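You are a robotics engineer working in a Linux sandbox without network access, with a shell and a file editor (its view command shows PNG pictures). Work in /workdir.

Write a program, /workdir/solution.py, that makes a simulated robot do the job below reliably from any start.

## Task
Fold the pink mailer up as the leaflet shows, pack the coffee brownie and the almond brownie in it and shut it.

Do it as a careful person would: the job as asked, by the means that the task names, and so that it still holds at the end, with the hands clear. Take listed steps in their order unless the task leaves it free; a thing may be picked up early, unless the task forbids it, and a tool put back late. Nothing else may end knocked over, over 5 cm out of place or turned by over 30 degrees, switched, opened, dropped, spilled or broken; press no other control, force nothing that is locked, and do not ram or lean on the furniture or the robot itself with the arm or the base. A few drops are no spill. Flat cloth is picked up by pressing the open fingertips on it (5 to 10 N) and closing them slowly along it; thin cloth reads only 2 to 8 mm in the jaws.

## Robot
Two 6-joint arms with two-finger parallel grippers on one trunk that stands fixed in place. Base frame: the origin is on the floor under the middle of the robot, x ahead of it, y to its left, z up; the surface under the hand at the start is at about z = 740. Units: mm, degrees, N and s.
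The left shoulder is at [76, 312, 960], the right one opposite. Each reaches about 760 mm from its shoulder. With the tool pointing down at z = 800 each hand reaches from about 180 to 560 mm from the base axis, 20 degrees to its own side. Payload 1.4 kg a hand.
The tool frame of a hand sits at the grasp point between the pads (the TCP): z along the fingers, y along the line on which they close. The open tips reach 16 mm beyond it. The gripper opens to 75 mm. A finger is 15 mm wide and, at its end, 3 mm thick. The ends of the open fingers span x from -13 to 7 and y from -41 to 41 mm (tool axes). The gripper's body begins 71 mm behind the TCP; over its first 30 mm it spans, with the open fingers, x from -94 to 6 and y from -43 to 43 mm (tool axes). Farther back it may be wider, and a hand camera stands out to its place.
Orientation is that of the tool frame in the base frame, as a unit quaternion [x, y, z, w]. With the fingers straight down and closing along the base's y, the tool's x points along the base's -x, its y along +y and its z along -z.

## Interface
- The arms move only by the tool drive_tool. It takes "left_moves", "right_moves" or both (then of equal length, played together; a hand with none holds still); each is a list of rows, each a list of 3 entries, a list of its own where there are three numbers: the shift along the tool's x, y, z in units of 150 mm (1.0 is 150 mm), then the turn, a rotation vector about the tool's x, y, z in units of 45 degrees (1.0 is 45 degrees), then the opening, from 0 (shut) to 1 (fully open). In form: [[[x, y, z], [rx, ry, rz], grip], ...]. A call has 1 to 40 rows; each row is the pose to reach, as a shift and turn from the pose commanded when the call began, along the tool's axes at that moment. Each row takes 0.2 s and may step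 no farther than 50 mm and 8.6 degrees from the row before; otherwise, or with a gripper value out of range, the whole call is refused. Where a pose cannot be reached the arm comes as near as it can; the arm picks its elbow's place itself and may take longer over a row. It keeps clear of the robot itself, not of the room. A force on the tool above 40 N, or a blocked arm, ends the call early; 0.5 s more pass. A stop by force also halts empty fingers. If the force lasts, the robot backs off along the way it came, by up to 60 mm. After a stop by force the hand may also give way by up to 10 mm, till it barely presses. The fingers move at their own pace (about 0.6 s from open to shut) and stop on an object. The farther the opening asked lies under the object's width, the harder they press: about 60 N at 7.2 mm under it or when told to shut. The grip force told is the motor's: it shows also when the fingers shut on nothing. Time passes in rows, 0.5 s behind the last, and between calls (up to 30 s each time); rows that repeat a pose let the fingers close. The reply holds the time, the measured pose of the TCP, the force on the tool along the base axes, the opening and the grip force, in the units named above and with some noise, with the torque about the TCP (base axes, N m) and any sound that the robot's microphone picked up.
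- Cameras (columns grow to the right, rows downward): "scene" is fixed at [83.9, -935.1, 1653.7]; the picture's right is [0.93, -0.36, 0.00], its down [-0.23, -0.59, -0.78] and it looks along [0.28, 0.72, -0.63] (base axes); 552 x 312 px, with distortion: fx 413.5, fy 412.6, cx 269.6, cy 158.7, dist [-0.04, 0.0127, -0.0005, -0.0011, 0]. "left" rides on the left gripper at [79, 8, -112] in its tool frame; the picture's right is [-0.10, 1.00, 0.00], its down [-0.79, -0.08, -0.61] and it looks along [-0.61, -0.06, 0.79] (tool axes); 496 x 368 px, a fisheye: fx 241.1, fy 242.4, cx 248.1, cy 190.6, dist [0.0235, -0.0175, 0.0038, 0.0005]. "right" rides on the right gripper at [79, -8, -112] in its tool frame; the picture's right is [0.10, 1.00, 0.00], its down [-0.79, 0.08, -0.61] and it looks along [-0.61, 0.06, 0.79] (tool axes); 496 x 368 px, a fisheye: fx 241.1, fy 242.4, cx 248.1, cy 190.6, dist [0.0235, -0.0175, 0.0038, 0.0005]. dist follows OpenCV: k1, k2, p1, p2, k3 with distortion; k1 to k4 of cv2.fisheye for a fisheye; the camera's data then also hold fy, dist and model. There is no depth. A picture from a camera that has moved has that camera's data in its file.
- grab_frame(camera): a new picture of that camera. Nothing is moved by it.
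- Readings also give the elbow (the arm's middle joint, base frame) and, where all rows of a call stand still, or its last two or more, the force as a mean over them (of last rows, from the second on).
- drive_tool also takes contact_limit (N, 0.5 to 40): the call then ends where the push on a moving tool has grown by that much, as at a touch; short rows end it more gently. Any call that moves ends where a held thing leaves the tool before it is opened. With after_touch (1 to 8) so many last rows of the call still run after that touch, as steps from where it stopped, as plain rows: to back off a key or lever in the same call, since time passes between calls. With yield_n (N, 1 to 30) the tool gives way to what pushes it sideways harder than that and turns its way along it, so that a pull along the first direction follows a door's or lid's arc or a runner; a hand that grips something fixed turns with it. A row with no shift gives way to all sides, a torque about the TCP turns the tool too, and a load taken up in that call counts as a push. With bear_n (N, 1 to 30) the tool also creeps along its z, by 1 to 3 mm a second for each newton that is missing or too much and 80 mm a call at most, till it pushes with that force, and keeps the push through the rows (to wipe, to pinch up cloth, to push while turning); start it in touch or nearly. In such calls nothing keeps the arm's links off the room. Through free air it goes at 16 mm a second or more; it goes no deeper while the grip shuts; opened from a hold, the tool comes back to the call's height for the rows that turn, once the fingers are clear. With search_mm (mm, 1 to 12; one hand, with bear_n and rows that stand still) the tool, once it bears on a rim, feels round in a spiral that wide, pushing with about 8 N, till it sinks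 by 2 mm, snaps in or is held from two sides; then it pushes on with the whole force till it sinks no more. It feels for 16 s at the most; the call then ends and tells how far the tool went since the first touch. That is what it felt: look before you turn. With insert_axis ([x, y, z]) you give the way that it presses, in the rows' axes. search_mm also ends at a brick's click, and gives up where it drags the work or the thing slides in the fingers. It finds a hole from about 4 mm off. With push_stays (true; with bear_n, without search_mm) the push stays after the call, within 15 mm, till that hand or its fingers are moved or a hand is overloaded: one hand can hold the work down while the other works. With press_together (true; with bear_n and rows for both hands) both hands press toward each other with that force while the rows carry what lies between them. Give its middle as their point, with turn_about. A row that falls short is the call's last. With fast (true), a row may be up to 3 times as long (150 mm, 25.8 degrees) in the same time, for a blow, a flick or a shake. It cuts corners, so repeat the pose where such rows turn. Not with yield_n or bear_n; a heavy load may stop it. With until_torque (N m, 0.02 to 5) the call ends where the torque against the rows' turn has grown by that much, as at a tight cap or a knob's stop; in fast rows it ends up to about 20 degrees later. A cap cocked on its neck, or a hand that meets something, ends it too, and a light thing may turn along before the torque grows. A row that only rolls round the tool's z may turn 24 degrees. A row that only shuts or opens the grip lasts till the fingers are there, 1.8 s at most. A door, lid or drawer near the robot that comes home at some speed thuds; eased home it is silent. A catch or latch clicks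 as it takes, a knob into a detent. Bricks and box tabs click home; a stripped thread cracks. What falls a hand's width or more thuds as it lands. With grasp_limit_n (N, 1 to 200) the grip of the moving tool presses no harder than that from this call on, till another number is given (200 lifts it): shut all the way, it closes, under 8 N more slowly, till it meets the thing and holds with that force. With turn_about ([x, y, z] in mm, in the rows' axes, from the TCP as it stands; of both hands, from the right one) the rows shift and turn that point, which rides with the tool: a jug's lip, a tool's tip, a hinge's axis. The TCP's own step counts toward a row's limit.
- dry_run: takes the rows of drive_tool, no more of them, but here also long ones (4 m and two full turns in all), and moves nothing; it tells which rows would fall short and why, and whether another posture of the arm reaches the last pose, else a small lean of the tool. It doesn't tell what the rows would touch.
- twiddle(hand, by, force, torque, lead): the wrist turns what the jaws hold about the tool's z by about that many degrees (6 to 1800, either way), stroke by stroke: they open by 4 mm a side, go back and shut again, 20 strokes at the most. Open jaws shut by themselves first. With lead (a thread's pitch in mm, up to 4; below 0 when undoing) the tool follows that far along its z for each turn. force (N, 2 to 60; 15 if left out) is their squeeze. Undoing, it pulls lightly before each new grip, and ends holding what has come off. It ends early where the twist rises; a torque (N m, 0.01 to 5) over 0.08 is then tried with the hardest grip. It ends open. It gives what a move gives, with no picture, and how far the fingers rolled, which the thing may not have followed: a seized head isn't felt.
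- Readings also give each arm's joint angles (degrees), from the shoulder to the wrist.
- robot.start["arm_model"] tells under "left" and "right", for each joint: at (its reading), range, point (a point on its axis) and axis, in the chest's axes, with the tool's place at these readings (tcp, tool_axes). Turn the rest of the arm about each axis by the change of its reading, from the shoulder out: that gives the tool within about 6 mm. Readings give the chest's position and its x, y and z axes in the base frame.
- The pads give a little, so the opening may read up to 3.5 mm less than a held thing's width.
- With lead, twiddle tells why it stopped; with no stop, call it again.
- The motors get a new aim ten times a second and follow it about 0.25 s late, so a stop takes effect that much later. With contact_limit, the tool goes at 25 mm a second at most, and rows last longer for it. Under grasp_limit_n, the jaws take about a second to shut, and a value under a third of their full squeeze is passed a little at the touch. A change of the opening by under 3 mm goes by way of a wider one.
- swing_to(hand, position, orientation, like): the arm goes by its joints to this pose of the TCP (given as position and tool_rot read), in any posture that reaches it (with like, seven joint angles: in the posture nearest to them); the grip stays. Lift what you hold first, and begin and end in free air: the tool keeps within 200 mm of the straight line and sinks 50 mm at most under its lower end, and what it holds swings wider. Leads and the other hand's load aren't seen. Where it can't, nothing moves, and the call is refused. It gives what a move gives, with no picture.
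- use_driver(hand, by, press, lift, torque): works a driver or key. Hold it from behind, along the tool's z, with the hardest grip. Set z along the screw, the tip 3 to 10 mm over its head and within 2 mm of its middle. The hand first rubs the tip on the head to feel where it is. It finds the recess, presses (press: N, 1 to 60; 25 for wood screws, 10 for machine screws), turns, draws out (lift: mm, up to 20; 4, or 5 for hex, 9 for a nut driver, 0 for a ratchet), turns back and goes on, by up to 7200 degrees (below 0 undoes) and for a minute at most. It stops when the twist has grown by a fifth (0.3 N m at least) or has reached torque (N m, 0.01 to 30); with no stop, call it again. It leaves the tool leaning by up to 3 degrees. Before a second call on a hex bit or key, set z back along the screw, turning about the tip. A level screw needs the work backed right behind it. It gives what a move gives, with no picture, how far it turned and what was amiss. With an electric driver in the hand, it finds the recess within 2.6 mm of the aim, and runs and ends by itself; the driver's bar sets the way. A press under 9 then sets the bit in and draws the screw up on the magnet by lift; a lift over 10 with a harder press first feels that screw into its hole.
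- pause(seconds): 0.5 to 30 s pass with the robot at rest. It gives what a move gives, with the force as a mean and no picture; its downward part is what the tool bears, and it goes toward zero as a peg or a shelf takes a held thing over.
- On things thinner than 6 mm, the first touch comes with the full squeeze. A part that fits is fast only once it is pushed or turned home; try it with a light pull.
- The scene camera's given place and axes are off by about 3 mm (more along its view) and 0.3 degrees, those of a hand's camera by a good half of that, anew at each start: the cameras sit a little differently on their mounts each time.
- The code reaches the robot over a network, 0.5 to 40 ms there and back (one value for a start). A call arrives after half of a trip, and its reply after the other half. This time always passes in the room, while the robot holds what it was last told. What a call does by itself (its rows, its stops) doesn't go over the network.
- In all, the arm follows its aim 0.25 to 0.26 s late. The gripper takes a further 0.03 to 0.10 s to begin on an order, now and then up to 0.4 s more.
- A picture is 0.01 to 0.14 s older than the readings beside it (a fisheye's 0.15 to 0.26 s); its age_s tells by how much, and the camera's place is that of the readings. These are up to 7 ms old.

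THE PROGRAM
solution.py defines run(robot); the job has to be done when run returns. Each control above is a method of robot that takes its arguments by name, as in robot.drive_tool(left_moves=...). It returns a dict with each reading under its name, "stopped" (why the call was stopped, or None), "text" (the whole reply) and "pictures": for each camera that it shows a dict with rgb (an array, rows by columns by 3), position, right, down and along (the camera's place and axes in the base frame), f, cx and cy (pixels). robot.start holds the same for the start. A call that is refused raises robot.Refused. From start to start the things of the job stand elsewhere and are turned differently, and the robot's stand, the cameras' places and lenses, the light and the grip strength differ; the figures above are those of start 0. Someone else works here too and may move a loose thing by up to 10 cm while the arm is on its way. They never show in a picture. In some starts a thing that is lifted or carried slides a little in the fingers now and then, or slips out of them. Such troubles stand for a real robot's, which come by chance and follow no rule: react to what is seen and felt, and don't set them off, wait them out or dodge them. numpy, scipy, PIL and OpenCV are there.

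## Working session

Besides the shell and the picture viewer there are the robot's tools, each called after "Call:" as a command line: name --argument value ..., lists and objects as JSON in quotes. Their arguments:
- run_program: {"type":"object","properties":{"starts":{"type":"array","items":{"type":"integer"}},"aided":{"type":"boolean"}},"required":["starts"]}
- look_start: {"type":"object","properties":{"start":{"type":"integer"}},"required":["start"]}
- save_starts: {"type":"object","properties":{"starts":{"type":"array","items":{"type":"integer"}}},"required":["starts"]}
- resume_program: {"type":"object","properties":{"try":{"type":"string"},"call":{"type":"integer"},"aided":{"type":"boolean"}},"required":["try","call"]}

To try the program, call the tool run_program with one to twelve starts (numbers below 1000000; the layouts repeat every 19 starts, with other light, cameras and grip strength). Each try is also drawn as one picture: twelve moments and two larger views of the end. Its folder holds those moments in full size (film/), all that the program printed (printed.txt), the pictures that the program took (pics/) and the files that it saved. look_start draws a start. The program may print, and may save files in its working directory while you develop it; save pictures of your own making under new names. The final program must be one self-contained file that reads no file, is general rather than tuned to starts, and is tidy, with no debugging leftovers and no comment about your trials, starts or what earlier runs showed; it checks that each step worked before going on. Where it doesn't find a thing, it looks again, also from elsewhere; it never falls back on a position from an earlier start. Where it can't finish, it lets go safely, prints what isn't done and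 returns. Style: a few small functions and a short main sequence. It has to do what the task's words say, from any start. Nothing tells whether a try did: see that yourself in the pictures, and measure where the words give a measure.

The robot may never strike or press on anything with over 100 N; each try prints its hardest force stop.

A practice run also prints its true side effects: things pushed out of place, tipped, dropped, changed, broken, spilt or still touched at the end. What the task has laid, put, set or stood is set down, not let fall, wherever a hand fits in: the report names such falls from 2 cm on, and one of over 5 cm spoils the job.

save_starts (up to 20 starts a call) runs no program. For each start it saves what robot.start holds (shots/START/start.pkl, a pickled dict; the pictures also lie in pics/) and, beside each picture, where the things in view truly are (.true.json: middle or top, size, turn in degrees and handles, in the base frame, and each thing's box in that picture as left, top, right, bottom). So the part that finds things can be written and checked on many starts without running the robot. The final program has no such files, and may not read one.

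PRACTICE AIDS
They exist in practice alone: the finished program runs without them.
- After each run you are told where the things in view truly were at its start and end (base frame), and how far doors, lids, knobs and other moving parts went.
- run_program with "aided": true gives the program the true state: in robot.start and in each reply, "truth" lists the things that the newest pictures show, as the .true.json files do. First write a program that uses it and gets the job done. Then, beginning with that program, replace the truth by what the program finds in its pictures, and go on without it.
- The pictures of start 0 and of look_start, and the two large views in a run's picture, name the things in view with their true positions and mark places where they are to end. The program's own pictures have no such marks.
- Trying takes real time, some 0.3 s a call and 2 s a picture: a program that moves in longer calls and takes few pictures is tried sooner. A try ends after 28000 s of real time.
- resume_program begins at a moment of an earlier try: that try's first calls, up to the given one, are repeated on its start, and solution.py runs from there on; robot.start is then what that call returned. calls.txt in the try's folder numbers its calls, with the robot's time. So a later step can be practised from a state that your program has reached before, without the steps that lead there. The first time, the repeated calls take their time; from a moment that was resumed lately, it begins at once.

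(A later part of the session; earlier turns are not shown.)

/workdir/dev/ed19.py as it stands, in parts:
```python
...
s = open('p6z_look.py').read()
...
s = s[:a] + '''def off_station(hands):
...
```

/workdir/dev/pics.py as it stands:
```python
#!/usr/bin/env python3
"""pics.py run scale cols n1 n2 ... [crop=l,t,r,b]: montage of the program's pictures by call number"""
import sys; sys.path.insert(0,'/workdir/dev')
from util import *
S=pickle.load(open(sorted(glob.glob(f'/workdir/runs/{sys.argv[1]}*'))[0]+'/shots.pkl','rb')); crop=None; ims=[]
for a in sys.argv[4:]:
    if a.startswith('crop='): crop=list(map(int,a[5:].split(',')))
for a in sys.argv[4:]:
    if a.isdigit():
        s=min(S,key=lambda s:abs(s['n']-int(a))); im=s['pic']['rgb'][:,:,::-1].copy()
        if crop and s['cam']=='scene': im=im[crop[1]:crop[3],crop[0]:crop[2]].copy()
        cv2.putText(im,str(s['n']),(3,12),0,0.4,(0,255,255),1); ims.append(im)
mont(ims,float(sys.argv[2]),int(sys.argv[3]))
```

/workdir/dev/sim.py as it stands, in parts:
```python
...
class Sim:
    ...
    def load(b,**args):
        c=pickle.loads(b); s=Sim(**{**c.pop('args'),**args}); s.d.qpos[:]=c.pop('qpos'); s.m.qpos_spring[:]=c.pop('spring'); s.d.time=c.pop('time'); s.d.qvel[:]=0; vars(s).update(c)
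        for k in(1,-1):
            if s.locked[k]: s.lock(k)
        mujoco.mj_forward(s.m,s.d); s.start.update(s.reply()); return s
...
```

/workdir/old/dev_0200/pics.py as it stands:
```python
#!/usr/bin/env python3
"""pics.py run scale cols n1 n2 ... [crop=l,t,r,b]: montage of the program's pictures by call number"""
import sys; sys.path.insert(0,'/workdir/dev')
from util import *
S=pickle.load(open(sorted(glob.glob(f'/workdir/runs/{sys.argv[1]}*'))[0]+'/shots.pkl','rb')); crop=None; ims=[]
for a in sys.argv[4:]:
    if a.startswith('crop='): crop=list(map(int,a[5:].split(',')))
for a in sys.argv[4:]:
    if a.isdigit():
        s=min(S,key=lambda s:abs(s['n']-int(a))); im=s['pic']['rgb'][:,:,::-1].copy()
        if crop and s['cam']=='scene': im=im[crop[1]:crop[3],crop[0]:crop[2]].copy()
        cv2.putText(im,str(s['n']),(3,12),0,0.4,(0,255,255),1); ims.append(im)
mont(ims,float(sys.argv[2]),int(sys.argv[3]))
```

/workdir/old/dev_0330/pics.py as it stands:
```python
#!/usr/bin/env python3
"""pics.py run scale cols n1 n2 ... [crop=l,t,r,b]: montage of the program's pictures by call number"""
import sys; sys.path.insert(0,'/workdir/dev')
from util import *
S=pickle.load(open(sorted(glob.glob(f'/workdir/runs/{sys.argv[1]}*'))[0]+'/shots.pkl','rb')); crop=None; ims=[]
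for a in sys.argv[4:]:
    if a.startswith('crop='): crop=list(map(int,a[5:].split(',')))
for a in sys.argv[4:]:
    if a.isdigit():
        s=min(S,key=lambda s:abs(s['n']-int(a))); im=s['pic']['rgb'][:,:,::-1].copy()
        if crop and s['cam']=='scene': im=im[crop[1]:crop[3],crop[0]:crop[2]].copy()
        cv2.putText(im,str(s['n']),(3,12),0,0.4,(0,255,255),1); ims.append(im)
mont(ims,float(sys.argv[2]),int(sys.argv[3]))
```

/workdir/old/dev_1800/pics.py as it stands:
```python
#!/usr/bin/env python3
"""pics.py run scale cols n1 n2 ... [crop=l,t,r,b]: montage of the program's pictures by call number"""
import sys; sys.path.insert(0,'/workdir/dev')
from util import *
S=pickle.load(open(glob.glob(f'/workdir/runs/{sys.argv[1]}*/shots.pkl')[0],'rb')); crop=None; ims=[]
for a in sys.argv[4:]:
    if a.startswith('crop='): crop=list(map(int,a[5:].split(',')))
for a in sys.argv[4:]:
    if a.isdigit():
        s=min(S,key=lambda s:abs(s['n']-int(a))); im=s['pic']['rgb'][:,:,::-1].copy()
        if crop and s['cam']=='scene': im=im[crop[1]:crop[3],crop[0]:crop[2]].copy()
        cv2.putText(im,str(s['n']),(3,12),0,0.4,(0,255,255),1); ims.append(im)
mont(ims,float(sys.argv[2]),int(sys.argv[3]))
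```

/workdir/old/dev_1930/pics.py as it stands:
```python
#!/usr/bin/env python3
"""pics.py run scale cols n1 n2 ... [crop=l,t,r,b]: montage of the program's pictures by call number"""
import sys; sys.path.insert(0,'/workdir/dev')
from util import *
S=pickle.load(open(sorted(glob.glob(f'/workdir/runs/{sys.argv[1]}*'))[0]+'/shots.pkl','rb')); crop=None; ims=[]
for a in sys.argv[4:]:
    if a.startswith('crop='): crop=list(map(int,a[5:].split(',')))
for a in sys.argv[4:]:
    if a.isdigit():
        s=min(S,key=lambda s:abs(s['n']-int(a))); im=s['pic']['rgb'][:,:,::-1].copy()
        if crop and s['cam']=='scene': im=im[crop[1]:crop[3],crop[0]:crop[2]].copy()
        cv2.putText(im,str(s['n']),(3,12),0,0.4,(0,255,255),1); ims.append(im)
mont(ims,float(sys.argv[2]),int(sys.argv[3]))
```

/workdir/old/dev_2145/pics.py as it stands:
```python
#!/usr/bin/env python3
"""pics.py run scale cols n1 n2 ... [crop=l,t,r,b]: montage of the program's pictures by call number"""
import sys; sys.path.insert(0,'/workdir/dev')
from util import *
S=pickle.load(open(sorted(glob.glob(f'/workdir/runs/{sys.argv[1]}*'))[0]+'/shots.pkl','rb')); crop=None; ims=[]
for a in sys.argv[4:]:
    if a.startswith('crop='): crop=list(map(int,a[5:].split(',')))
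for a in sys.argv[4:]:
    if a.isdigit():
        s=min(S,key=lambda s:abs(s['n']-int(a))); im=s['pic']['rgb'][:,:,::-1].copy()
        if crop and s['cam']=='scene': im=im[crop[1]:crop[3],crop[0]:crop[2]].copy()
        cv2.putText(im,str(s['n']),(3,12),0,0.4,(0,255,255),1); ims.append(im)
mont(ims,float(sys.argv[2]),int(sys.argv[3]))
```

```bash
cd /workdir/runs; tail -60 056_start50/log.txt | cut -c1-260; echo; tail -22 056_start51/log.txt | cut -c1-260; cat /workdir/dev/harness.py
```

```text
#635 unpropped:  | l tip(-174,-34,94) off(-3,6,-1) F(1,-1,0) g0
#636 steered 3.2:  | l tip(-174,-39,94) off(-4,2,-1) F(1,0,0) g0 | r tip(19,-18,77) off(7,-3,4) F(-3,6,-8) g24
#637 pressed:  | r tip(11,-47,71) off(2,4,5) F(-1,-1,-9) g72
#638 lid free:  | r tip(5,-44,131) off(-5,8,6) F(0,-1,-2) g72
#644 fit 0.92 at (427,-18,-94) F=88 B=88 Lid=90 Tk=3 Rfe=90 Rbe=90 Rw=89 Ro=90 Rr=90 Ri=90 Lfe=90 Lbe=90 Lw=89 Lo=90 Lr=90 Li=90
#644 fit 0.91 at (425,-19,-94) F=88 B=86 Lid=90 Tk=10 Rfe=90 Rbe=90 Rw=89 Ro=90 Rr=90 Ri=90 Lfe=90 Lbe=90 Lw=89 Lo=90 Lr=90 Li=90
#644 fit 0.91 at (425,-19,-94) F=88 B=86 Lid=90 Tk=10 Rfe=90 Rbe=90 Rw=89 Ro=90 Rr=90 Ri=90 Lfe=90 Lbe=90 Lw=89 Lo=90 Lr=90 Li=90
#644 fit 0.90 at (423,-19,-94) F=88 B=84 Lid=91 Tk=13 Rfe=90 Rbe=90 Rw=89 Ro=90 Rr=90 Ri=90 Lfe=90 Lbe=90 Lw=89 Lo=90 Lr=90 Li=90
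#644 fit 0.92 at (428,-22,-94) F=88 B=88 Lid=88 Tk=4 Rfe=90 Rbe=90 Rw=89 Ro=90 Rr=90 Ri=90 Lfe=90 Lbe=90 Lw=89 Lo=90 Lr=90 Li=90
#644 fit 0.92 at (428,-22,-94) F=88 B=88 Lid=88 Tk=4 Rfe=90 Rbe=90 Rw=89 Ro=90 Rr=90 Ri=90 Lfe=90 Lbe=90 Lw=89 Lo=90 Lr=90 Li=90
#644 fit 0.90 at (423,-19,-94) F=88 B=85 Lid=90 Tk=13 Rfe=90 Rbe=90 Rw=89 Ro=90 Rr=90 Ri=90 Lfe=90 Lbe=90 Lw=89 Lo=90 Lr=90 Li=90
#644 fit 0.71 at (408,-10,-116) F=88 B=87 Lid=81 Tk=74 Rfe=90 Rbe=90 Rw=89 Ro=90 Rr=90 Ri=90 Lfe=90 Lbe=90 Lw=89 Lo=90 Lr=90 Li=90
#644 fit 0.92 at (427,-20,-94) F=88 B=87 Lid=89 Tk=7 Rfe=90 Rbe=90 Rw=89 Ro=90 Rr=90 Ri=90 Lfe=90 Lbe=90 Lw=89 Lo=90 Lr=90 Li=90
#644 fit 0.92 at (427,-20,-94) F=88 B=87 Lid=89 Tk=7 Rfe=90 Rbe=90 Rw=89 Ro=90 Rr=90 Ri=90 Lfe=90 Lbe=90 Lw=89 Lo=90 Lr=90 Li=90
#644 fit 0.71 at (410,-13,-116) F=88 B=88 Lid=80 Tk=74 Rfe=90 Rbe=90 Rw=89 Ro=90 Rr=90 Ri=90 Lfe=90 Lbe=90 Lw=89 Lo=90 Lr=90 Li=90
#644 fit 0.92 at (427,-20,-94) F=88 B=87 Lid=89 Tk=7 Rfe=90 Rbe=90 Rw=89 Ro=90 Rr=90 Ri=90 Lfe=90 Lbe=90 Lw=89 Lo=90 Lr=90 Li=90
#644 fit 0.88 at (421,-19,-94) F=88 B=82 Lid=94 Tk=10 Rfe=90 Rbe=90 Rw=89 Ro=90 Rr=90 Ri=90 Lfe=90 Lbe=90 Lw=89 Lo=90 Lr=90 Li=90
#649 fit 0.94 at (428,-21,-94) F=88 B=88 Lid=88 Tk=4 Rfe=90 Rbe=90 Rw=89 Ro=90 Rr=90 Ri=90 Lfe=90 Lbe=90 Lw=89 Lo=90 Lr=90 Li=90
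#655 lid raised:  | r tip(60,-22,151) off(1,-1,-3) F(-1,0,0) g0
#662 fit 0.78 at (440,-13,-90) F=88 B=89 Lid=106 Tk=58 Rfe=90 Rbe=90 Rw=89 Ro=90 Rr=90 Ri=90 Lfe=90 Lbe=90 Lw=89 Lo=90 Lr=90 Li=90
#662 fit 0.77 at (440,-13,-90) F=88 B=88 Lid=107 Tk=57 Rfe=90 Rbe=90 Rw=89 Ro=90 Rr=90 Ri=90 Lfe=90 Lbe=90 Lw=89 Lo=90 Lr=90 Li=90
#662 fit 0.77 at (440,-13,-90) F=88 B=88 Lid=107 Tk=57 Rfe=90 Rbe=90 Rw=89 Ro=90 Rr=90 Ri=90 Lfe=90 Lbe=90 Lw=89 Lo=90 Lr=90 Li=90
#662 fit 0.77 at (440,-13,-90) F=88 B=88 Lid=107 Tk=57 Rfe=90 Rbe=90 Rw=89 Ro=90 Rr=90 Ri=90 Lfe=90 Lbe=90 Lw=89 Lo=90 Lr=90 Li=90
#662 fit 0.45 at (463,-189,-84) F=88 B=100 Lid=16 Tk=59 Rfe=90 Rbe=90 Rw=89 Ro=90 Rr=90 Ri=90 Lfe=90 Lbe=90 Lw=89 Lo=90 Lr=90 Li=90
#662 fit 0.45 at (463,-189,-84) F=88 B=100 Lid=16 Tk=59 Rfe=90 Rbe=90 Rw=89 Ro=90 Rr=90 Ri=90 Lfe=90 Lbe=90 Lw=89 Lo=90 Lr=90 Li=90
#662 fit 0.15 at (532,-138,-44) F=88 B=126 Lid=12 Tk=54 Rfe=90 Rbe=90 Rw=89 Ro=90 Rr=90 Ri=90 Lfe=90 Lbe=90 Lw=90 Lo=90 Lr=90 Li=90
#662 fit 0.33 at (530,-5,-120) F=88 B=135 Lid=38 Tk=11 Rfe=90 Rbe=90 Rw=35 Ro=90 Rr=90 Ri=90 Lfe=90 Lbe=90 Lw=90 Lo=90 Lr=90 Li=90
#662 fit 0.77 at (440,-12,-89) F=88 B=89 Lid=108 Tk=56 Rfe=90 Rbe=90 Rw=90 Ro=90 Rr=90 Ri=90 Lfe=90 Lbe=90 Lw=89 Lo=90 Lr=90 Li=90
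#662 fit 0.38 at (541,9,-54) F=88 B=142 Lid=36 Tk=21 Rfe=90 Rbe=90 Rw=114 Ro=90 Rr=90 Ri=90 Lfe=90 Lbe=90 Lw=12 Lo=90 Lr=90 Li=90
#662 fit 0.78 at (440,-12,-90) F=88 B=90 Lid=107 Tk=56 Rfe=90 Rbe=90 Rw=90 Ro=90 Rr=90 Ri=90 Lfe=90 Lbe=90 Lw=89 Lo=90 Lr=90 Li=90
#662 fit 0.78 at (440,-12,-90) F=88 B=90 Lid=107 Tk=56 Rfe=90 Rbe=90 Rw=90 Ro=90 Rr=90 Ri=90 Lfe=90 Lbe=90 Lw=89 Lo=90 Lr=90 Li=90
#662 fit 0.78 at (440,-12,-90) F=88 B=90 Lid=107 Tk=56 Rfe=90 Rbe=90 Rw=90 Ro=90 Rr=90 Ri=90 Lfe=90 Lbe=90 Lw=89 Lo=90 Lr=90 Li=90
#667 fit 0.41 at (540,12,-55) F=88 B=143 Lid=36 Tk=9 Rfe=90 Rbe=90 Rw=114 Ro=90 Rr=90 Ri=90 Lfe=90 Lbe=90 Lw=10 Lo=90 Lr=90 Li=90
#667 fit 0.33 at (566,-51,-92) F=88 B=149 Lid=27 Tk=4 Rfe=90 Rbe=90 Rw=122 Ro=90 Rr=90 Ri=90 Lfe=90 Lbe=90 Lw=2 Lo=90 Lr=90 Li=90
#667 fit 0.41 at (540,12,-55) F=88 B=143 Lid=36 Tk=9 Rfe=90 Rbe=90 Rw=114 Ro=90 Rr=90 Ri=90 Lfe=90 Lbe=90 Lw=10 Lo=90 Lr=90 Li=90
#667 fit 0.41 at (540,12,-55) F=88 B=143 Lid=36 Tk=9 Rfe=90 Rbe=90 Rw=114 Ro=90 Rr=90 Ri=90 Lfe=90 Lbe=90 Lw=10 Lo=90 Lr=90 Li=90
#667 fit 0.32 at (566,-42,-92) F=88 B=158 Lid=21 Tk=10 Rfe=90 Rbe=90 Rw=122 Ro=90 Rr=90 Ri=90 Lfe=90 Lbe=90 Lw=-6 Lo=90 Lr=90 Li=90
#667 fit 0.42 at (540,8,-56) F=88 B=142 Lid=34 Tk=8 Rfe=90 Rbe=90 Rw=114 Ro=90 Rr=90 Ri=90 Lfe=90 Lbe=90 Lw=12 Lo=90 Lr=90 Li=90
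#667 fit 0.52 at (555,-114,-30) F=88 B=128 Lid=56 Tk=27 Rfe=90 Rbe=90 Rw=114 Ro=90 Rr=90 Ri=90 Lfe=90 Lbe=90 Lw=-6 Lo=90 Lr=90 Li=90
#667 fit 0.42 at (550,-90,-116) F=88 B=160 Lid=18 Tk=6 Rfe=90 Rbe=90 Rw=117 Ro=90 Rr=90 Ri=90 Lfe=90 Lbe=90 Lw=96 Lo=90 Lr=90 Li=90
#667 fit 0.42 at (540,8,-56) F=88 B=142 Lid=36 Tk=9 Rfe=90 Rbe=90 Rw=114 Ro=90 Rr=90 Ri=90 Lfe=90 Lbe=90 Lw=12 Lo=90 Lr=90 Li=90
#667 fit 0.42 at (540,8,-56) F=88 B=142 Lid=36 Tk=9 Rfe=90 Rbe=90 Rw=114 Ro=90 Rr=90 Ri=90 Lfe=90 Lbe=90 Lw=12 Lo=90 Lr=90 Li=90
#667 fit 0.33 at (566,-52,-92) F=88 B=152 Lid=24 Tk=4 Rfe=90 Rbe=90 Rw=121 Ro=90 Rr=90 Ri=90 Lfe=90 Lbe=90 Lw=5 Lo=90 Lr=90 Li=90
#667 fit 0.41 at (546,2,-60) F=88 B=146 Lid=32 Tk=2 Rfe=90 Rbe=90 Rw=114 Ro=90 Rr=90 Ri=90 Lfe=90 Lbe=90 Lw=13 Lo=90 Lr=90 Li=90
#667 fit 0.41 at (546,2,-60) F=88 B=146 Lid=32 Tk=2 Rfe=90 Rbe=90 Rw=114 Ro=90 Rr=90 Ri=90 Lfe=90 Lbe=90 Lw=13 Lo=90 Lr=90 Li=90
#672 fit 0.42 at (546,4,-59) F=88 B=147 Lid=30 Tk=2 Rfe=90 Rbe=90 Rw=114 Ro=90 Rr=90 Ri=90 Lfe=90 Lbe=90 Lw=10 Lo=90 Lr=90 Li=90
#672 fit 0.33 at (556,-10,-97) F=88 B=153 Lid=33 Tk=2 Rfe=90 Rbe=90 Rw=93 Ro=90 Rr=90 Ri=90 Lfe=90 Lbe=90 Lw=118 Lo=90 Lr=90 Li=90
#672 fit 0.42 at (546,4,-59) F=88 B=146 Lid=32 Tk=2 Rfe=90 Rbe=90 Rw=114 Ro=90 Rr=90 Ri=90 Lfe=90 Lbe=90 Lw=12 Lo=90 Lr=90 Li=90
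#672 fit 0.42 at (545,6,-58) F=88 B=148 Lid=28 Tk=2 Rfe=90 Rbe=90 Rw=114 Ro=90 Rr=90 Ri=90 Lfe=90 Lbe=90 Lw=10 Lo=90 Lr=90 Li=90
#672 fit 0.41 at (549,-94,-120) F=88 B=170 Lid=9 Tk=2 Rfe=90 Rbe=90 Rw=118 Ro=90 Rr=90 Ri=90 Lfe=90 Lbe=90 Lw=97 Lo=90 Lr=90 Li=90
#672 fit 0.42 at (547,3,-59) F=88 B=146 Lid=32 Tk=2 Rfe=90 Rbe=90 Rw=114 Ro=90 Rr=90 Ri=90 Lfe=90 Lbe=90 Lw=13 Lo=90 Lr=90 Li=90
#672 fit 0.47 at (556,-118,-30) F=88 B=128 Lid=60 Tk=14 Rfe=90 Rbe=90 Rw=114 Ro=90 Rr=90 Ri=90 Lfe=90 Lbe=90 Lw=-7 Lo=90 Lr=90 Li=90
#672 fit 0.38 at (545,-13,-111) F=88 B=148 Lid=28 Tk=4 Rfe=90 Rbe=90 Rw=9 Ro=90 Rr=90 Ri=90 Lfe=90 Lbe=90 Lw=117 Lo=90 Lr=90 Li=90
#672 fit 0.41 at (547,1,-60) F=88 B=146 Lid=32 Tk=3 Rfe=90 Rbe=90 Rw=114 Ro=90 Rr=90 Ri=90 Lfe=90 Lbe=90 Lw=15 Lo=90 Lr=90 Li=90
#672 fit 0.43 at (547,6,-58) F=88 B=146 Lid=30 Tk=4 Rfe=90 Rbe=90 Rw=115 Ro=90 Rr=90 Ri=90 Lfe=90 Lbe=90 Lw=13 Lo=90 Lr=90 Li=90
#672 fit 0.34 at (557,-5,-102) F=88 B=146 Lid=36 Rfe=90 Rbe=90 Rw=72 Ro=90 Rr=90 Ri=90 Lfe=90 Lbe=90 Lw=118 Lo=90 Lr=90 Li=90
#672 fit 0.42 at (546,5,-59) F=88 B=146 Lid=32 Tk=2 Rfe=90 Rbe=90 Rw=115 Ro=90 Rr=90 Ri=90 Lfe=90 Lbe=90 Lw=17 Lo=90 Lr=90 Li=90
#672 fit 0.42 at (545,7,-57) F=88 B=148 Lid=28 Tk=2 Rfe=90 Rbe=90 Rw=114 Ro=90 Rr=90 Ri=90 Lfe=90 Lbe=90 Lw=12 Lo=90 Lr=90 Li=90
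FAILED NotDone('the mailer was lost from sight') @ locate:897<close_lid:1671<shut_lid:1689<steps:1832
wall 2528 sim 1500.5

#469 bend 100 [0.  0.5 0.4]:  | r tip(18,-22,114) off(7,-3,-3) F(-1,3,-4) g61
  #470 STOPPED stopped in row 16 (right hand): the held thing left the tool; the commanded pose is now the measured one @ fold_tuck:15<close_lid:14<shut_lid:5
#471 tuck folded:  | l tip(-87,-47,60) off(-1,-7,-2) F(1,2,-13) g0 | r tip(18,-3,112) off(8,-4,0) F(-2,1,-5) g24
#472 unpropped:  | l tip(-173,-34,99) off(-5,6,4) F(2,-1,-2) g0
#473 steered 3.2:  | r tip(18,-16,74) off(7,-2,1) F(-2,3,-6) g25
#474 pressed:  | r tip(13,-37,66) off(3,15,1) F(-1,-2,-7) g72
#475 lid free:  | r tip(7,-42,135) off(-3,11,11) F(0,-1,-3) g72
#481 fit 0.93 at (443,-13,-98) F=88 B=88 Lid=90 Tk=88 Rfe=90 Rbe=90 Rw=89 Ro=90 Rr=90 Ri=90 Lfe=90 Lbe=90 Lw=89 Lo=90 Lr=90 Li=90
#481 fit 0.94 at (445,-12,-98) F=88 B=91 Lid=90 Tk=88 Rfe=90 Rbe=90 Rw=89 Ro=90 Rr=90 Ri=90 Lfe=90 Lbe=90 Lw=89 Lo=90 Lr=90 Li=90
#481 fit 0.94 at (445,-12,-98) F=88 B=91 Lid=90 Tk=88 Rfe=90 Rbe=90 Rw=89 Ro=90 Rr=90 Ri=90 Lfe=90 Lbe=90 Lw=89 Lo=90 Lr=90 Li=90
#481 fit 0.94 at (445,-12,-98) F=88 B=91 Lid=90 Tk=88 Rfe=90 Rbe=90 Rw=89 Ro=90 Rr=90 Ri=90 Lfe=90 Lbe=90 Lw=89 Lo=90 Lr=90 Li=90
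#481 fit 0.94 at (445,-10,-97) F=88 B=90 Lid=90 Tk=88 Rfe=90 Rbe=90 Rw=89 Ro=90 Rr=90 Ri=90 Lfe=90 Lbe=90 Lw=89 Lo=90 Lr=90 Li=90
#481 fit 0.94 at (445,-10,-97) F=88 B=90 Lid=90 Tk=88 Rfe=90 Rbe=90 Rw=89 Ro=90 Rr=90 Ri=90 Lfe=90 Lbe=90 Lw=89 Lo=90 Lr=90 Li=90
#481 fit 0.94 at (445,-10,-97) F=88 B=90 Lid=90 Tk=88 Rfe=90 Rbe=90 Rw=89 Ro=90 Rr=90 Ri=90 Lfe=90 Lbe=90 Lw=89 Lo=90 Lr=90 Li=90
#481 fit 0.94 at (445,-9,-97) F=88 B=90 Lid=90 Tk=88 Rfe=90 Rbe=90 Rw=89 Ro=90 Rr=90 Ri=90 Lfe=90 Lbe=90 Lw=89 Lo=90 Lr=90 Li=90
#481 fit 0.94 at (445,-9,-97) F=88 B=90 Lid=90 Tk=88 Rfe=90 Rbe=90 Rw=89 Ro=90 Rr=90 Ri=90 Lfe=90 Lbe=90 Lw=89 Lo=90 Lr=90 Li=90
#481 fit 0.94 at (445,-9,-97) F=88 B=90 Lid=90 Tk=88 Rfe=90 Rbe=90 Rw=89 Ro=90 Rr=90 Ri=90 Lfe=90 Lbe=90 Lw=89 Lo=90 Lr=90 Li=90
#481 fit 0.95 at (445,-11,-98) F=88 B=91 Lid=90 Tk=88 Rfe=90 Rbe=90 Rw=89 Ro=90 Rr=90 Ri=90 Lfe=90 Lbe=90 Lw=89 Lo=90 Lr=90 Li=90
#481 fit 0.95 at (445,-11,-98) F=88 B=91 Lid=90 Tk=88 Rfe=90 Rbe=90 Rw=89 Ro=90 Rr=90 Ri=90 Lfe=90 Lbe=90 Lw=89 Lo=90 Lr=90 Li=90
#481 fit 0.95 at (445,-11,-98) F=88 B=91 Lid=90 Tk=88 Rfe=90 Rbe=90 Rw=89 Ro=90 Rr=90 Ri=90 Lfe=90 Lbe=90 Lw=89 Lo=90 Lr=90 Li=90
== checkpoint end call 481 t=1070.4
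wall 1844 sim 1070.4
# ---- development harness
import pickle, time, base64, sys, os, traceback
np.set_printoptions(precision=1, suppress=True, linewidth=200)
LOGF = None
PICS = False       # report() takes a scene picture
SUPERVISE = False  # a wrong measure is replaced by the truth
def log(*a):
    global LOGF
    if LOGF is None: LOGF = open('log.txt', 'w')
    print(*a, file=LOGF, flush=True)
NOTES = []
def note(*a): NOTES.append(' '.join(map(str, a)))
def notes(): s = '; '.join(NOTES); NOTES.clear(); return s
class Spy:
    def __init__(s, robot, n=0):
        s.robot, s.start, s.Refused, s.n, s.truth, s.shots, s.hands, s.t, s.fits, s.when = robot, robot.start, robot.Refused, n, {}, [], None, 0, [], {}
        s.note(robot.start)
    def note(s, r, picture=True):
        if picture:
            s.fresh = {t['name'].replace('pink mailer ', ''): t for t in r.get('truth') or []}
            s.truth.update(s.fresh); s.when.update(dict.fromkeys(s.fresh, s.n))
        s.t = r.get('t', s.t)
    def __getattr__(s, name):
        def call(**k):
            r = getattr(s.robot, name)(**k); s.n += 1; s.note(r, name == 'grab_frame')
            if r.get('stopped'): log(f'  #{s.n} STOPPED', r['stopped'][:110], '@', where())
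            extra = [l for l in r['text'].split('\n') if l and not l.startswith(('left_', 'right_', 'chest', 't:', 'left joints', 'right joints', 'taken', 'stops so far', 'stopped in'))]
            if extra and name != 'dry_run': log(f'  #{s.n} t={s.t}', extra, '@', where())
            if name == 'grab_frame':
                p = r['pictures'][k['camera']]; arm = getattr(s.hands, k['camera'], None)
                s.shots.append(dict(n=s.n, cam=k['camera'], pic=p, truth=dict(s.fresh), tools={a.name: (a.place, a.gap) for a in s.hands.both}, box=s.hands.box, at=where()))
            return r
        return call
    def dump(s): pickle.dump(s.shots, open('shots.pkl', 'wb')); pickle.dump(s.fits, open('fits.pkl', 'wb'))
def where():
    f, out = sys._getframe(2), []
    while f and f.f_code.co_name not in ('experiment', 'run'):
        if f.f_code.co_name not in ('send', 'play', 'place', 'look', '<lambda>', 'report', 'call', 'spied'): out.append(f'{f.f_code.co_name}:{f.f_lineno - f.f_code.co_firstlineno}')
        f = f.f_back
    return '<'.join(out[:3])
plain_look = Hands.look
def spied_look(self, arm=None):
    camera = plain_look(self, arm); self.robot.shots[-1]['pose'] = camera.pose; camera.n = self.robot.n
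    return camera
spied_look.__code__ = spied_look.__code__.replace(co_name='look')
Hands.look = spied_look
LONG = {'front': 'front wall', 'back': 'back wall', 'lid': 'lid', 'tuck': 'tuck flap', **{(k, s): w + ' ' + n for s, w in ((1, 'right'), (-1, 'left')) for k, n in {'front ear': 'front ear', 'back ear': 'back ear', 'wing': 'lid wing', 'outer': 'outer wall', 'rim': 'wall top', 'inner': 'inner wall'}.items()}}
SHORT = {n: {'front': 'F', 'back': 'B', 'lid': 'Lid', 'tuck': 'Tk'}.get(n) or 'LR'[n[1] > 0] + {'front ear': 'fe', 'back ear': 'be', 'wing': 'w', 'outer': 'o', 'rim': 'r', 'inner': 'i'}[n[0]] for n in LONG}
def angles(spy):
    m = spy.fresh.get('pink mailer')
    now = {SHORT[n]: round(spy.fresh[l]['now']) for n, l in LONG.items() if 'now' in spy.fresh.get(l, {})}
    if m: now['box'] = '%d,%d,%d,%d' % (*m['centre'][:2], m['yaw'], m['tilt'])
    for b in ('almond', 'coffee'):
        t = spy.fresh.get(b + ' brownie')
        if t: now[b[:3]] = '%d,%d,%d,%d' % (*np.round(np.array(t['centre']) / 2) * 2, t['yaw'])
    old = vars(spy).setdefault('told', {}); new = {k: v for k, v in now.items() if (v != old.get(k) if isinstance(v, str) else abs(v - old.get(k, 0)) > 1)}; old.update(new)
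    return ' '.join(f'{k}={v}' for k, v in new.items())
def report(hands, tag, cam=None):
    spy = hands.robot
    if cam and PICS: hands.look()
    B = inv(hands.box)
    log(f'#{spy.n} {tag}:', angles(spy) if cam else '', *[f'| {a.name[0]} tip{ints(apply(B @ a.place, a.point))} off{ints(B[:3, :3] @ (apply(a.place, a.point) - apply(a.aim, a.point)))} F{ints(B[:3, :3] @ a.felt())} g{a.gap:.0f}' for a in hands.both if a.place[2, 3] < 930 and moved(a)])
def moved(a):
    old = getattr(a, 'reported', None); now = np.r_[a.place[:3, 3], a.gap, a.push]
    if old is None or abs(now - old).max() > 1.5: a.reported = now; return True
def ints(v): return '(' + ','.join(str(int(round(x))) for x in v) + ')'
def true_state(spy, since):
    T = {k: v for k, v in spy.truth.items() if spy.when[k] >= since}; Q, A = [], []
    for n, p, a in [('front wall', -1j * END, -1), ('back wall', 1j * END, 1), ('right outer wall', SIDE, -1j), ('left outer wall', -SIDE, 1j)]:
        if n in T: Q.append((complex(*T[n]['pivot'][:2]), p)); A.append(complex(*T[n]['axis'][:2]) / a)
    if 'pink mailer' in T: Q.append((complex(*T['pink mailer']['centre'][:2]), 0)); A.append(np.exp(1j * np.radians(T['pink mailer']['yaw'])))
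    if not Q: return None, {}
    r = np.mean(A); r /= abs(r); c = np.mean([q - r * p for q, p in Q])
    return lying(c.real, c.imag, np.degrees(np.angle(r))), {n: T[l]['now'] for n, l in LONG.items() if l in T}
plain_fit = fit_mailer
def fit_mailer(cameras, box, angles_, unsure=(), locked=()):
    t0 = time.process_time(); out = plain_fit(cameras, box, angles_, unsure, locked); spy = SPY; t0 = time.process_time() - t0
    B, A = true_state(spy, cameras[0].n)
    if B is not None and not cameras[0].fisheye: spy.hands.seen_off = out[0] @ inv(B)
    off = getattr(spy.hands, 'off', np.eye(4))
    spy.fits.append(dict(ns=[c.n for c in cameras], box=box, angles=dict(angles_), unsure=list(unsure), locked=set(locked), out=(out[0], dict(out[1]), *out[2:]), true=(B, A), off=off))
    if B is not None and cameras[0].fisheye: B = off @ B
    if NOTES: log('   .', notes())
    if B is None:
        log(f'#{spy.n} fit {out[2]:.2f} at {ints([*out[0][:2, 3], heading(out[0][:, 0])])}', ' '.join(f'{SHORT[n]}={a:.0f}' for n, a in out[1].items() if n in SHORT and a)); return out
    d = apart(np.eye(4), inv(B) @ out[0])
    log(f'#{spy.n} fit {out[2]:.2f} {t0:.1f}s true{ints([*B[:2, 3], heading(B[:, 0])])} err({d[0]:.1f},{d[1]:.1f},{d[5]:.1f})', ' '.join(f'{SHORT[n]}={a:.0f}' + (f'[{out[1][n]:.0f}]' if abs(out[1][n] - a) > 3 else '') for n, a in A.items() if abs(a) > 3 or abs(out[1][n]) > 3))
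    if SUPERVISE and cameras[0].fisheye and (np.hypot(*d[:2]) > 5 or abs(d[5]) > 2.5 or out[2] < 0.7 or any(abs(out[1][n] - A[n]) > 12 for n in A if n in unsure)):
        log('   SUPERVISED'); return B, {**out[1], **{n: a for n, a in A.items() if abs(a) > 3}}, 1, 1e9
    return out
plain_blank = fit_blank
def fit_blank(*a):
    SPY.hands.off = getattr(SPY.hands, 'seen_off', np.eye(4)); return plain_blank(*a)
plain_brownie = find_brownie
def find_brownie(camera, name, *a, **k):
    out = plain_brownie(camera, name, *a, **k); t = SPY.fresh.get(name + ' brownie')
    if t or out is not None:
        true = t and np.r_[apply(getattr(SPY.hands, 'off', np.eye(4)), t['centre'])[:2], t['yaw']]; got = None if out is None else np.r_[out[:2, 3], heading(out[:, 0])]
        log(f'#{SPY.n} {name} true {ints([*t["centre"], t["yaw"], t["tilt"]]) if t else None}', 'not found' if out is None else f'err {np.r_[(got - true)[:2], (got[2] - true[2] + 90) % 180 - 90]}' if t else f'got {got}', notes())
    return out
def checkpoint(hands, tag):
    spy = hands.robot
    state = {k: v for k, v in vars(hands).items() if k not in ('robot', 'left', 'right', 'both', 'reply', 'play', 'give_up')}
    pickle.dump(dict(n=spy.n, t=spy.t, tag=tag, state=state, arms=[vars(a) for a in hands.both]), open(f'ck_{tag}.pkl', 'wb')); log(f'== checkpoint {tag} call {spy.n} t={spy.t}')
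RESUME = []
def begin(robot):
    global SPY
    cks = [pickle.loads(base64.b64decode(r)) for r in RESUME]
    ck = min(cks, key=lambda c: abs(c['t'] - robot.start['t']) / 20 + sum(np.linalg.norm(a['reading'][:3, 3] - robot.start[a['name'] + '_position']) for a in c['arms'])) if cks and robot.start['t'] > 1 else None
    SPY = spy = Spy(robot, ck['n'] if ck else 0)
    if not ck:
        hands = Hands(spy)
    else:
        hands = Hands.__new__(Hands); hands.robot = spy; vars(hands).update(ck['state'])
        hands.both = hands.left, hands.right = Arm.__new__(Arm), Arm.__new__(Arm)
        for a, v in zip(hands.both, ck['arms']): vars(a).update(v)
    spy.hands = hands; spy.tag = ck and ck['tag']
    return hands
def steps(hands, last=None):
    names = [s.__name__ for s in STEPS]
    for step in STEPS[names.index(hands.robot.tag) if hands.robot.tag else 0:]:
        checkpoint(hands, step.__name__); step(hands)
        if step.__name__ == last: break
    checkpoint(hands, 'end')
def run(robot):
    t0 = time.time(); hands = begin(robot)
    try: experiment(hands)
    except Exception as e:
        log('FAILED', repr(e), '@', '<'.join(f'{f.name}:{f.lineno}' for f in traceback.extract_tb(e.__traceback__)[:1:-1])); print(repr(e)[:200])
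    hands.robot.dump(); log('wall', round(time.time() - t0), 'sim', hands.robot.t)
def traced(hands, n, cam='scene', least=12):
    """long paths are played n rows at a time, with a report after each part"""
    def play(*paths, **o):
        count = max(len(p.rows) for p in paths)
        if count < least or not any(r[2].any() and r[2][2] > -12 for p in paths for r in p.rows): return Hands.play(hands, *paths, **o)
        rows = [p.wait(count - len(p.rows)).rows for p in paths]
        for i in range(0, count, n):
            for p, r in zip(paths, rows): p.rows = r[i:i + n]
            Hands.play(hands, *paths, **o); report(hands, f'row {i + n}', cam)
    if n: hands.play = play
    else: vars(hands).pop('play', None)
```

```bash
cd /workdir/dev; cat t24.py t23.py | cut -c1-260; cat loc.py | cut -c1-220
```

```text
"""saves states at 'unpropped'; then tries variants of tuck_in from them"""
from loc import *
import t23,pickle,os,re
def make(a):
    seed,err=a; sim,G,hands=world(seed,(460,0,-92),t23.OPEN,1.0,t23.PRE)
    G['begin_lid'](hands,err); G['fold_wings'](hands); G['fold_tuck'](hands,hands.right)
    state={k:v for k,v in vars(hands).items() if k not in('robot','left','right','both','reply')}
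    pickle.dump((sim.save(),state,[vars(a) for a in hands.both]),open(f'/tmp/lid_{seed}.pkl','wb')); return summary(sim)
def restore(seed,code,quiet=True):
    b,state,arms=pickle.load(open(f'/tmp/lid_{seed}.pkl','rb')); sim=Sim.load(b); G=program(); exec(code,G); G,hands=setup(sim,G,quiet,park=False); limits(G,hands,sim)
    vars(hands).update(state)
    for a,v in zip(hands.both,arms): vars(a).update(v)
    sim.touch={}; sim.t0=sim.d.time; sim.b0=sim.box(); G['sim']=sim; return sim,G,hands
def brief(s): return re.sub(r'[LR]([FB]E|outer|rim|inner|wing)=\d+ |LOCK','',s)
def one(a):
    seed,shift,code=a; sim,G,hands=restore(seed,code); hands.box=hands.box@pose(shift)
    try: G['tuck_in'](hands,hands.right)
    except G['NotDone'] as e: sim.note='NOTDONE '+str(e)
    return f'{seed} {shift} '+getattr(sim,'note','')+brief(summary(sim))
def variants(code,cases):
    with mp.Pool(2) as p:
        for l in p.imap(one,[(s,sh,code) for s,sh in cases]): print(l[:220],flush=True)
if __name__=='__main__':
    with mp.Pool(2) as p:
        for l in p.imap(make,[(0,[0,0,0]),(1,[0,0,5]),(2,[0,0,-5]),(3,[0,5,2])]): print(brief(l))
from loc import *
R={(n,k):90 for n in('outer','rim','inner','front ear','back ear') for k in(1,-1)}
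OPEN={'front':89,'back':86,'lid':-10,**R}
PRE='''
def put():
    B=sim.box()
    for i,v in enumerate((-19,31)):
        a=sim.m.joint(f'b{i}').qposadr[0]; y=heading(B[:3,0]); sim.d.qpos[a:a+7]=[*(apply(B,[0,v,12])/1e3),cos(y/2),0,0,sin(y/2)]
    sim.run(0.2)
def begin_lid(hands,err):
    put(); hands.box=hands.box@pose(err)
    hands.play(*[Path(a,over_mailer(hands)).jaws(0).swing(SURVEY) for a in hands.both])
'''
STEP='''
def step(hands):
    begin_lid(hands,ERR); fold_wings(hands); tuck_in(hands,hands.right); sim.note='z%.0f '%PZ
_lift=lift_off
def lift_off(hands,arm,up=90):
    global PZ; PZ=apply(inv(hands.box)@arm.place,arm.point)[2]; return _lift(hands,arm,up)
'''
if __name__=='__main__':
    import sys
    for err in ([0,0,0],[0,-6,0],[0,6,0],[0,0,5],[0,0,-5]):
        print(err); trials(PRE+STEP+f'ERR={err}',(455,0,-92),OPEN,seeds=range(4),hide=())
"""helpers to run solution pieces on my own model"""
import sys,glob,time; sys.path.insert(0,'/workdir/dev')
from sim import *
def program():
    G={}; exec(compile(''.join(open(f).read() for f in sorted(glob.glob('/workdir/dev/p[0-9]*_*.py')))+open('/workdir/dev/spheres.py').read()+open('/workdir/dev/harness.py').read(),'prog','exec'),G); G['STEP']=False; ret
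def setup(sim,G=None,quiet=False,park=True):
    G=G or program(); G['log']=(lambda *a:None) if quiet else print; hands=G['begin'](sim); hands.box=pose(np.r_[sim.box()[:2,3],741.5],turn(Z*heading(sim.box()[:3,0])))
    def report(hands,tag,cam=None):
        sim.snap(tag)
        if quiet: return
        hands.robot.note(dict(truth=sim.truth())); B=inv(hands.box)
        print(f'{tag}:',short(sim.angles()),*[f'| {a.name[0]} off{(B[:3,:3]@(apply(a.place,a.point)-apply(a.aim,a.point))).round().astype(int)} g{a.gap:.0f}' for a in hands.both if a.place[2,3]<860 and a.push[2]>-17],'||
    G['report']=report; G['checkpoint']=lambda *a: None
    if park: hands.place(*[G['Path'](a).jaws(0).swing(G['spot']([330,380,170])) for a in hands.both],within=9)
    return G,hands
import multiprocessing as mp
def short(A,least=3):
    return ' '.join(f'{tag(n).replace("_ear","E").replace("front","F").replace("back","B")}={A[n]:.0f}' for n in HINGES if abs(A[n])>least)
def limits(G,hands,sim):
    """watches commanded rows for joint limits, the trunk and the other arm"""
    worst=sim.worst=dict(limit=99,told=999,trunk=999); row=G['Arm'].row
    def watched(a,q,*r):
        T=row(a,q,*r); a.told=a.inverse(T); a.k=getattr(a,'k',0)+1
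        worst['limit']=min(worst['limit'],(q-LOW).min(),(HIGH-q).min(),q[2]-21)
        if a.k%3==0:
            A=a.balls(a.told,a.grip*75)[7:]; worst['trunk']=min(worst['trunk'],(np.linalg.norm(np.maximum(0,abs(A[:,:3]-[10,0,820])-[150,445,35]),axis=1)-A[:,3]).min())
        a.trail=getattr(a,'trail',[])+[(a.told,a.grip)]
        return T
    G['Arm'].row=watched; play=G['Hands'].play
    def played(h,*p,**o):
        for a in h.both: a.trail=[(getattr(a,'told',a.q),a.grip)]
        r=play(h,*p,**o); n=max(len(a.trail) for a in h.both)
        for i in list(range(1,n,2))+[n-1]: worst['told']=min(worst['told'],G['clearance'](*[a.balls(a.trail[min(i,len(a.trail)-1)][0],a.trail[min(i,len(a.trail)-1)][1]*75) for a in h.both]))
        pass
        return r
    G['Hands'].play=played
MU=[0.7,0.45]
def world(seed,box,angles,noise=1.0,code='',quiet=True):
    r=np.random.default_rng(seed+1000); k=noise if seed else 0
    A={n:(lambda a:a+(r.normal(0,1.5)*k if 5<abs(a)<88 else 0))(angles.get(n,angles.get(n[0],0))) for n in HINGES}
    sim=Sim(np.array(box)+k*r.normal(0,[5,5,1.5]),A,seed,k,mu=MU[0]+0.15*k*r.uniform(-1,1),mucard=MU[1]+0.25*MU[1]*k*r.uniform(-1,1),stiff=1+0.1*k*r.uniform(-1,1))
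    G=program(); exec(code,G); G,hands=setup(sim,G,quiet); limits(G,hands,sim)
    def locate(h,guess=None):
        h.box=pose(np.r_[sim.box()[:2,3]+k*r.normal(0,1.2,2),741.5],turn(Z*(heading(sim.box()[:3,0])+k*r.normal(0,.4))))
        h.angles={n:a+k*r.normal(0,1.5) for n,a in sim.angles().items()}
    G['locate']=locate; locate(hands); sim.touch={}; sim.t0=sim.d.time; sim.b0=sim.box(); G['sim']=sim
    return sim,G,hands
def summary(sim,hide=()):
    T={}
    for(a,b),F in sim.touch.items():
        if a[1]=='_' and F>1: k=a.rstrip('+-0123')+'>'+b; T[k]=max(T.get(k,0),F)
    D=inv(sim.b0)@sim.box()
    return f"{short(sim.angles())} | moved {D[0,3]:.0f},{D[1,3]:.0f},{heading(D[:3,0]):.0f} {'LOCK'*sum(sim.locked.values())} {'STOP'*getattr(sim,'stops',0)} t{sim.d.time-sim.t0:.0f} "+' '.join(f'{k}{v:.0f}' for k,v in s
def _one(a):
    seed,box,angles,noise,code,hide=a; sim,G,hands=world(seed,box,angles,noise,code)
    try: G['step'](hands)
    except G['NotDone'] as e: return f'{seed}: NOTDONE {e} '+summary(sim,hide)
    return f'{seed}: '+getattr(sim,'note','')+summary(sim,hide)
def trials(code,box,angles,seeds=range(6),noise=1.0,hide=()):
    with mp.Pool(2) as p:
        for line in p.imap(_one,[(s,box,angles,noise,code,hide) for s in seeds]): print(line[:260])
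def show(code,box,angles,seed=0,noise=1.0,**view):
    sim,G,hands=world(seed,box,angles,noise,code,quiet=False); G['STEP']=True
    try: G['step'](hands)
    except G['NotDone'] as e: print('NOTDONE',e)
    print(summary(sim)); sim.sheet(**view); return sim
def trace(sim,every=2,least=0.3,skip=()):
    """prints contacts as they change"""
    run=sim.run; st=dict(n=0,last=None)
    def traced(seconds,*a,**k):
        r=run(seconds,*a,**k); st['n']+=1; C={k:v for k,v in sim.contacts()[0].items() if v[0]>least and not any(k[0].startswith(x) for x in skip)}; keys=frozenset((a.rstrip('0123'),b) for a,b in C)
        if keys!=st['last'] or(keys and st['n']%every==0): print(f'  t{sim.d.time-sim.t0:.1f}',short(sim.angles()),'|',' '.join(f"{a}>{b}:{F:.1f}@{p[0]:.0f},{p[1]:.0f},{p[2]:.0f}" for(a,b),(F,p) in C.items()))
        st['last']=keys; return r
    sim.run=traced
```

```bash
cd /workdir/runs; grep -v " fit " 056_start50/log.txt | sed -n '/checkpoint shut_lid/,$p' | cut -c1-200; grep " fit " 056_start50/log.txt | awk '{print $1}' | uniq -c | tail -12; for s in 51 52 53 54 55 56 57 58 62 66 68; do echo "-- $s"; grep -E "propped|bend 100|tuck folded|pressed:.*g7[0-9]$" 056_start$s/log.txt | tail -5 | cut -c1-170 | grep -v unprop; done
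```

```text
== checkpoint shut_lid call 538 t=1204.8
   . coffee area 5036
#549 rim 8 3 0:  | r tip(91,-40,72) off(-4,2,6) F(0,1,-6) g9
#550 carried:  | r tip(90,-40,72) off(-4,3,6) F(0,1,-5) g9
#551 free:  | r tip(92,-61,158) off(-3,1,3) F(1,0,-1) g34
#561 gripped 2.3 2.3:  | l tip(-107,72,129) off(-1,3,-3) F(0,-1,1) g2 | r tip(105,71,132) off(-4,2,2) F(1,0,0) g2
#562 lowered:  | l tip(-89,-2,99) off(-2,-4,1) F(1,6,-3) g2 | r tip(83,0,101) off(-3,-3,2) F(0,4,-3) g2
#563 left the wing:  | r tip(223,-65,132) off(3,10,2) F(1,-3,2) g30
#566 on tuck: 
#567 left the wing:  | l tip(-222,-67,133) off(-3,7,3) F(0,-2,1) g30
#573 propped:  | l tip(-91,-47,63) off(-6,-5,1) F(4,2,-15) g0
#580 bend 100 [ 0.  -0.4 -2. ]:  | l tip(-92,-44,62) off(-7,-3,0) F(4,2,-14) g0 | r tip(11,-22,117) off(0,-3,0) F(0,1,-2) g61
#581 tuck folded:  | r tip(15,-9,99) off(5,-9,-12) F(0,0,-1) g24
#582 unpropped:  | l tip(-174,-37,93) off(-5,5,-2) F(1,-1,0) g0
#583 steered 3.2:  | l tip(-174,-41,93) off(-6,0,-2) F(2,0,-1) g0 | r tip(13,-14,77) off(2,0,4) F(-1,2,-6) g24
#584 pressed:  | r tip(10,-43,70) off(0,8,4) F(0,-1,-8) g71
#585 lid free:  | r tip(4,-45,132) off(-5,7,7) F(0,-1,-2) g72
#599 lid raised:  | r tip(60,-19,150) off(1,1,-3) F(0,0,1) g0
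#620 on tuck: 
#626 propped:  | l tip(-90,-45,62) off(-2,-5,0) F(2,2,-13) g0
#633 bend 100 [ 0.  -0.5 -2.8]:  | r tip(10,-19,116) off(0,-1,-1) F(0,0,-1) g61
#634 tuck folded:  | r tip(15,-7,101) off(5,-8,-10) F(0,0,-1) g24
#635 unpropped:  | l tip(-174,-34,94) off(-3,6,-1) F(1,-1,0) g0
#636 steered 3.2:  | l tip(-174,-39,94) off(-4,2,-1) F(1,0,0) g0 | r tip(19,-18,77) off(7,-3,4) F(-3,6,-8) g24
#637 pressed:  | r tip(11,-47,71) off(2,4,5) F(-1,-1,-9) g72
#638 lid free:  | r tip(5,-44,131) off(-5,8,6) F(0,-1,-2) g72
#655 lid raised:  | r tip(60,-22,151) off(1,-1,-3) F(-1,0,0) g0
FAILED NotDone('the mailer was lost from sight') @ locate:897<close_lid:1671<shut_lid:1689<steps:1832
wall 2528 sim 1500.5
      1 #543
      1 #556
     13 #591
      1 #596
     13 #606
     13 #611
      1 #616
     13 #644
      1 #649
     13 #662
     13 #667
     13 #672
-- 51
#462 propped:  | l tip(-90,-47,61) off(-4,-7,-2) F(3,2,-13) g0
#469 bend 100 [0.  0.5 0.4]:  | r tip(18,-22,114) off(7,-3,-3) F(-1,3,-4) g61
#471 tuck folded:  | l tip(-87,-47,60) off(-1,-7,-2) F(1,2,-13) g0 | r tip(18,-3,112) off(8,-4,0) F(-2,1,-5) g24
#474 pressed:  | r tip(13,-37,66) off(3,15,1) F(-1,-2,-7) g72
-- 52
-- 53
#454 propped:  | l tip(-92,-47,62) off(-7,-8,-1) F(4,2,-14) g0
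#461 bend 100 [0.  0.5 1.4]:  | l tip(-89,-48,60) off(-4,-8,-3) F(2,2,-13) g0 | r tip(14,-23,111) off(4,-4,-6) F(0,3,-4) g63
#463 tuck folded:  | r tip(15,-6,112) off(5,-7,1) F(-1,2,-5) g25
#467 pressed:  | r tip(11,-38,72) off(2,14,6) F(-1,-2,-9) g72
-- 54
#502 propped:  | l tip(-88,-46,61) off(-1,-8,-4) F(1,1,-12) g0
#509 bend 100 [ 0.  -0.1  0.4]:  | r tip(13,-22,116) off(3,-3,-1) F(0,3,-4) g62
#512 tuck folded:  | r tip(12,-5,115) off(2,-6,4) F(-1,2,-6) g24
#515 pressed:  | r tip(9,-40,65) off(0,12,0) F(0,-2,-7) g72
-- 55
#496 propped:  | l tip(-90,-45,60) off(-4,-6,-3) F(2,1,-13) g0
#503 bend 100 [ 0.  -0.3  0. ]:  | r tip(13,-18,112) off(3,0,-5) F(0,2,-2) g64
#504 tuck folded:  | r tip(13,-5,111) off(4,-6,0) F(-1,1,-4) g24
#507 pressed:  | r tip(10,-39,68) off(1,13,2) F(-1,-2,-8) g72
-- 56
#524 propped:  | l tip(-90,-44,60) off(-4,-4,-3) F(2,1,-12) g0
#531 bend 100 [ 0.  -0.2  0.4]:  | r tip(13,-18,115) off(3,0,-2) F(0,3,-3) g61
#533 tuck folded:  | r tip(13,-2,114) off(4,-3,3) F(-1,1,-5) g24
#536 pressed:  | r tip(10,-37,67) off(2,15,1) F(-1,-2,-7) g72
-- 57
#437 propped:  | l tip(-91,-44,60) off(-3,-5,-3) F(1,1,-12) g0
#444 bend 100 [0.  0.6 0.5]:  | r tip(12,-19,114) off(2,-1,-3) F(0,2,-4) g61
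#446 tuck folded:  | r tip(12,-4,113) off(2,-4,2) F(-1,1,-5) g24
#449 pressed:  | r tip(9,-37,67) off(0,14,1) F(0,-2,-7) g72
-- 58
#471 propped:  | l tip(-89,-44,61) off(-1,-5,-2) F(1,1,-12) g0
#478 bend 100 [0.  0.2 0.3]:  | r tip(13,-19,113) off(3,0,-4) F(0,2,-3) g62
#481 tuck folded:  | r tip(14,-2,113) off(4,-3,2) F(-1,1,-5) g24
#485 pressed:  | r tip(11,-37,68) off(1,14,2) F(-1,-2,-7) g72
-- 62
#576 propped:  | l tip(-90,-49,60) off(-4,-9,-3) F(3,2,-13) g0
#583 bend 100 [0.  0.9 0.1]:  | r tip(12,-22,116) off(2,-4,-1) F(0,2,-4) g61
#585 tuck folded:  | r tip(12,-2,113) off(2,-3,2) F(-1,1,-5) g24
#588 pressed:  | r tip(9,-36,67) off(-1,15,1) F(0,-2,-6) g72
-- 66
#481 propped:  | l tip(-88,-40,62) off(0,-1,-1) F(0,0,-12) g0
#488 bend 100 [ 0.   0.3 -0. ]:  | r tip(11,-20,116) off(1,-2,-1) F(0,2,-3) g65
#491 tuck folded:  | r tip(11,-1,116) off(1,-2,5) F(-1,1,-6) g24
#494 pressed:  | r tip(9,-40,65) off(0,12,0) F(0,-2,-7) g72
-- 68
#486 propped:  | l tip(-85,-40,62) off(1,0,0) F(0,0,-12) g0
#493 bend 100 [0.  0.9 0. ]:  | r tip(14,-19,117) off(3,0,0) F(-1,2,-4) g64
#494 tuck folded:  | r tip(14,-2,114) off(4,-3,3) F(-1,1,-5) g24
#497 pressed:  | r tip(10,-39,66) off(1,13,1) F(0,-2,-7) g72
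```

```bash
cd /workdir/dev; python3 pics.py 056_start50 1.0 3 554 556 609 616 649 662; ls /workdir/runs/056_start50/film; python3 - <<'E'
import pickle
S=pickle.load(open('/workdir/runs/056_start50/shots.pkl','rb'))
print([(s['n'],s['cam']) for s in S if s['n']>540])
E
```

```text
00_0s.png
01_41s.png
02_101s.png
03_147s.png
04_237s.png
05_331s.png
06_519s.png
07_725s.png
08_903s.png
09_1060s.png
10_1310s.png
11_1501s.png
[(541, 'left'), (543, 'right'), (554, 'left'), (556, 'right'), (589, 'left'), (591, 'right'), (594, 'left'), (596, 'right'), (604, 'left'), (606, 'right'), (609, 'left'), (611, 'right'), (614, 'left'), (616, 'right'), (642, 'left'), (644, 'right'), (647, 'left'), (649, 'right'), (660, 'left'), (662, 'right'), (665, 'left'), (667, 'right'), (670, 'left'), (672, 'right')]
```

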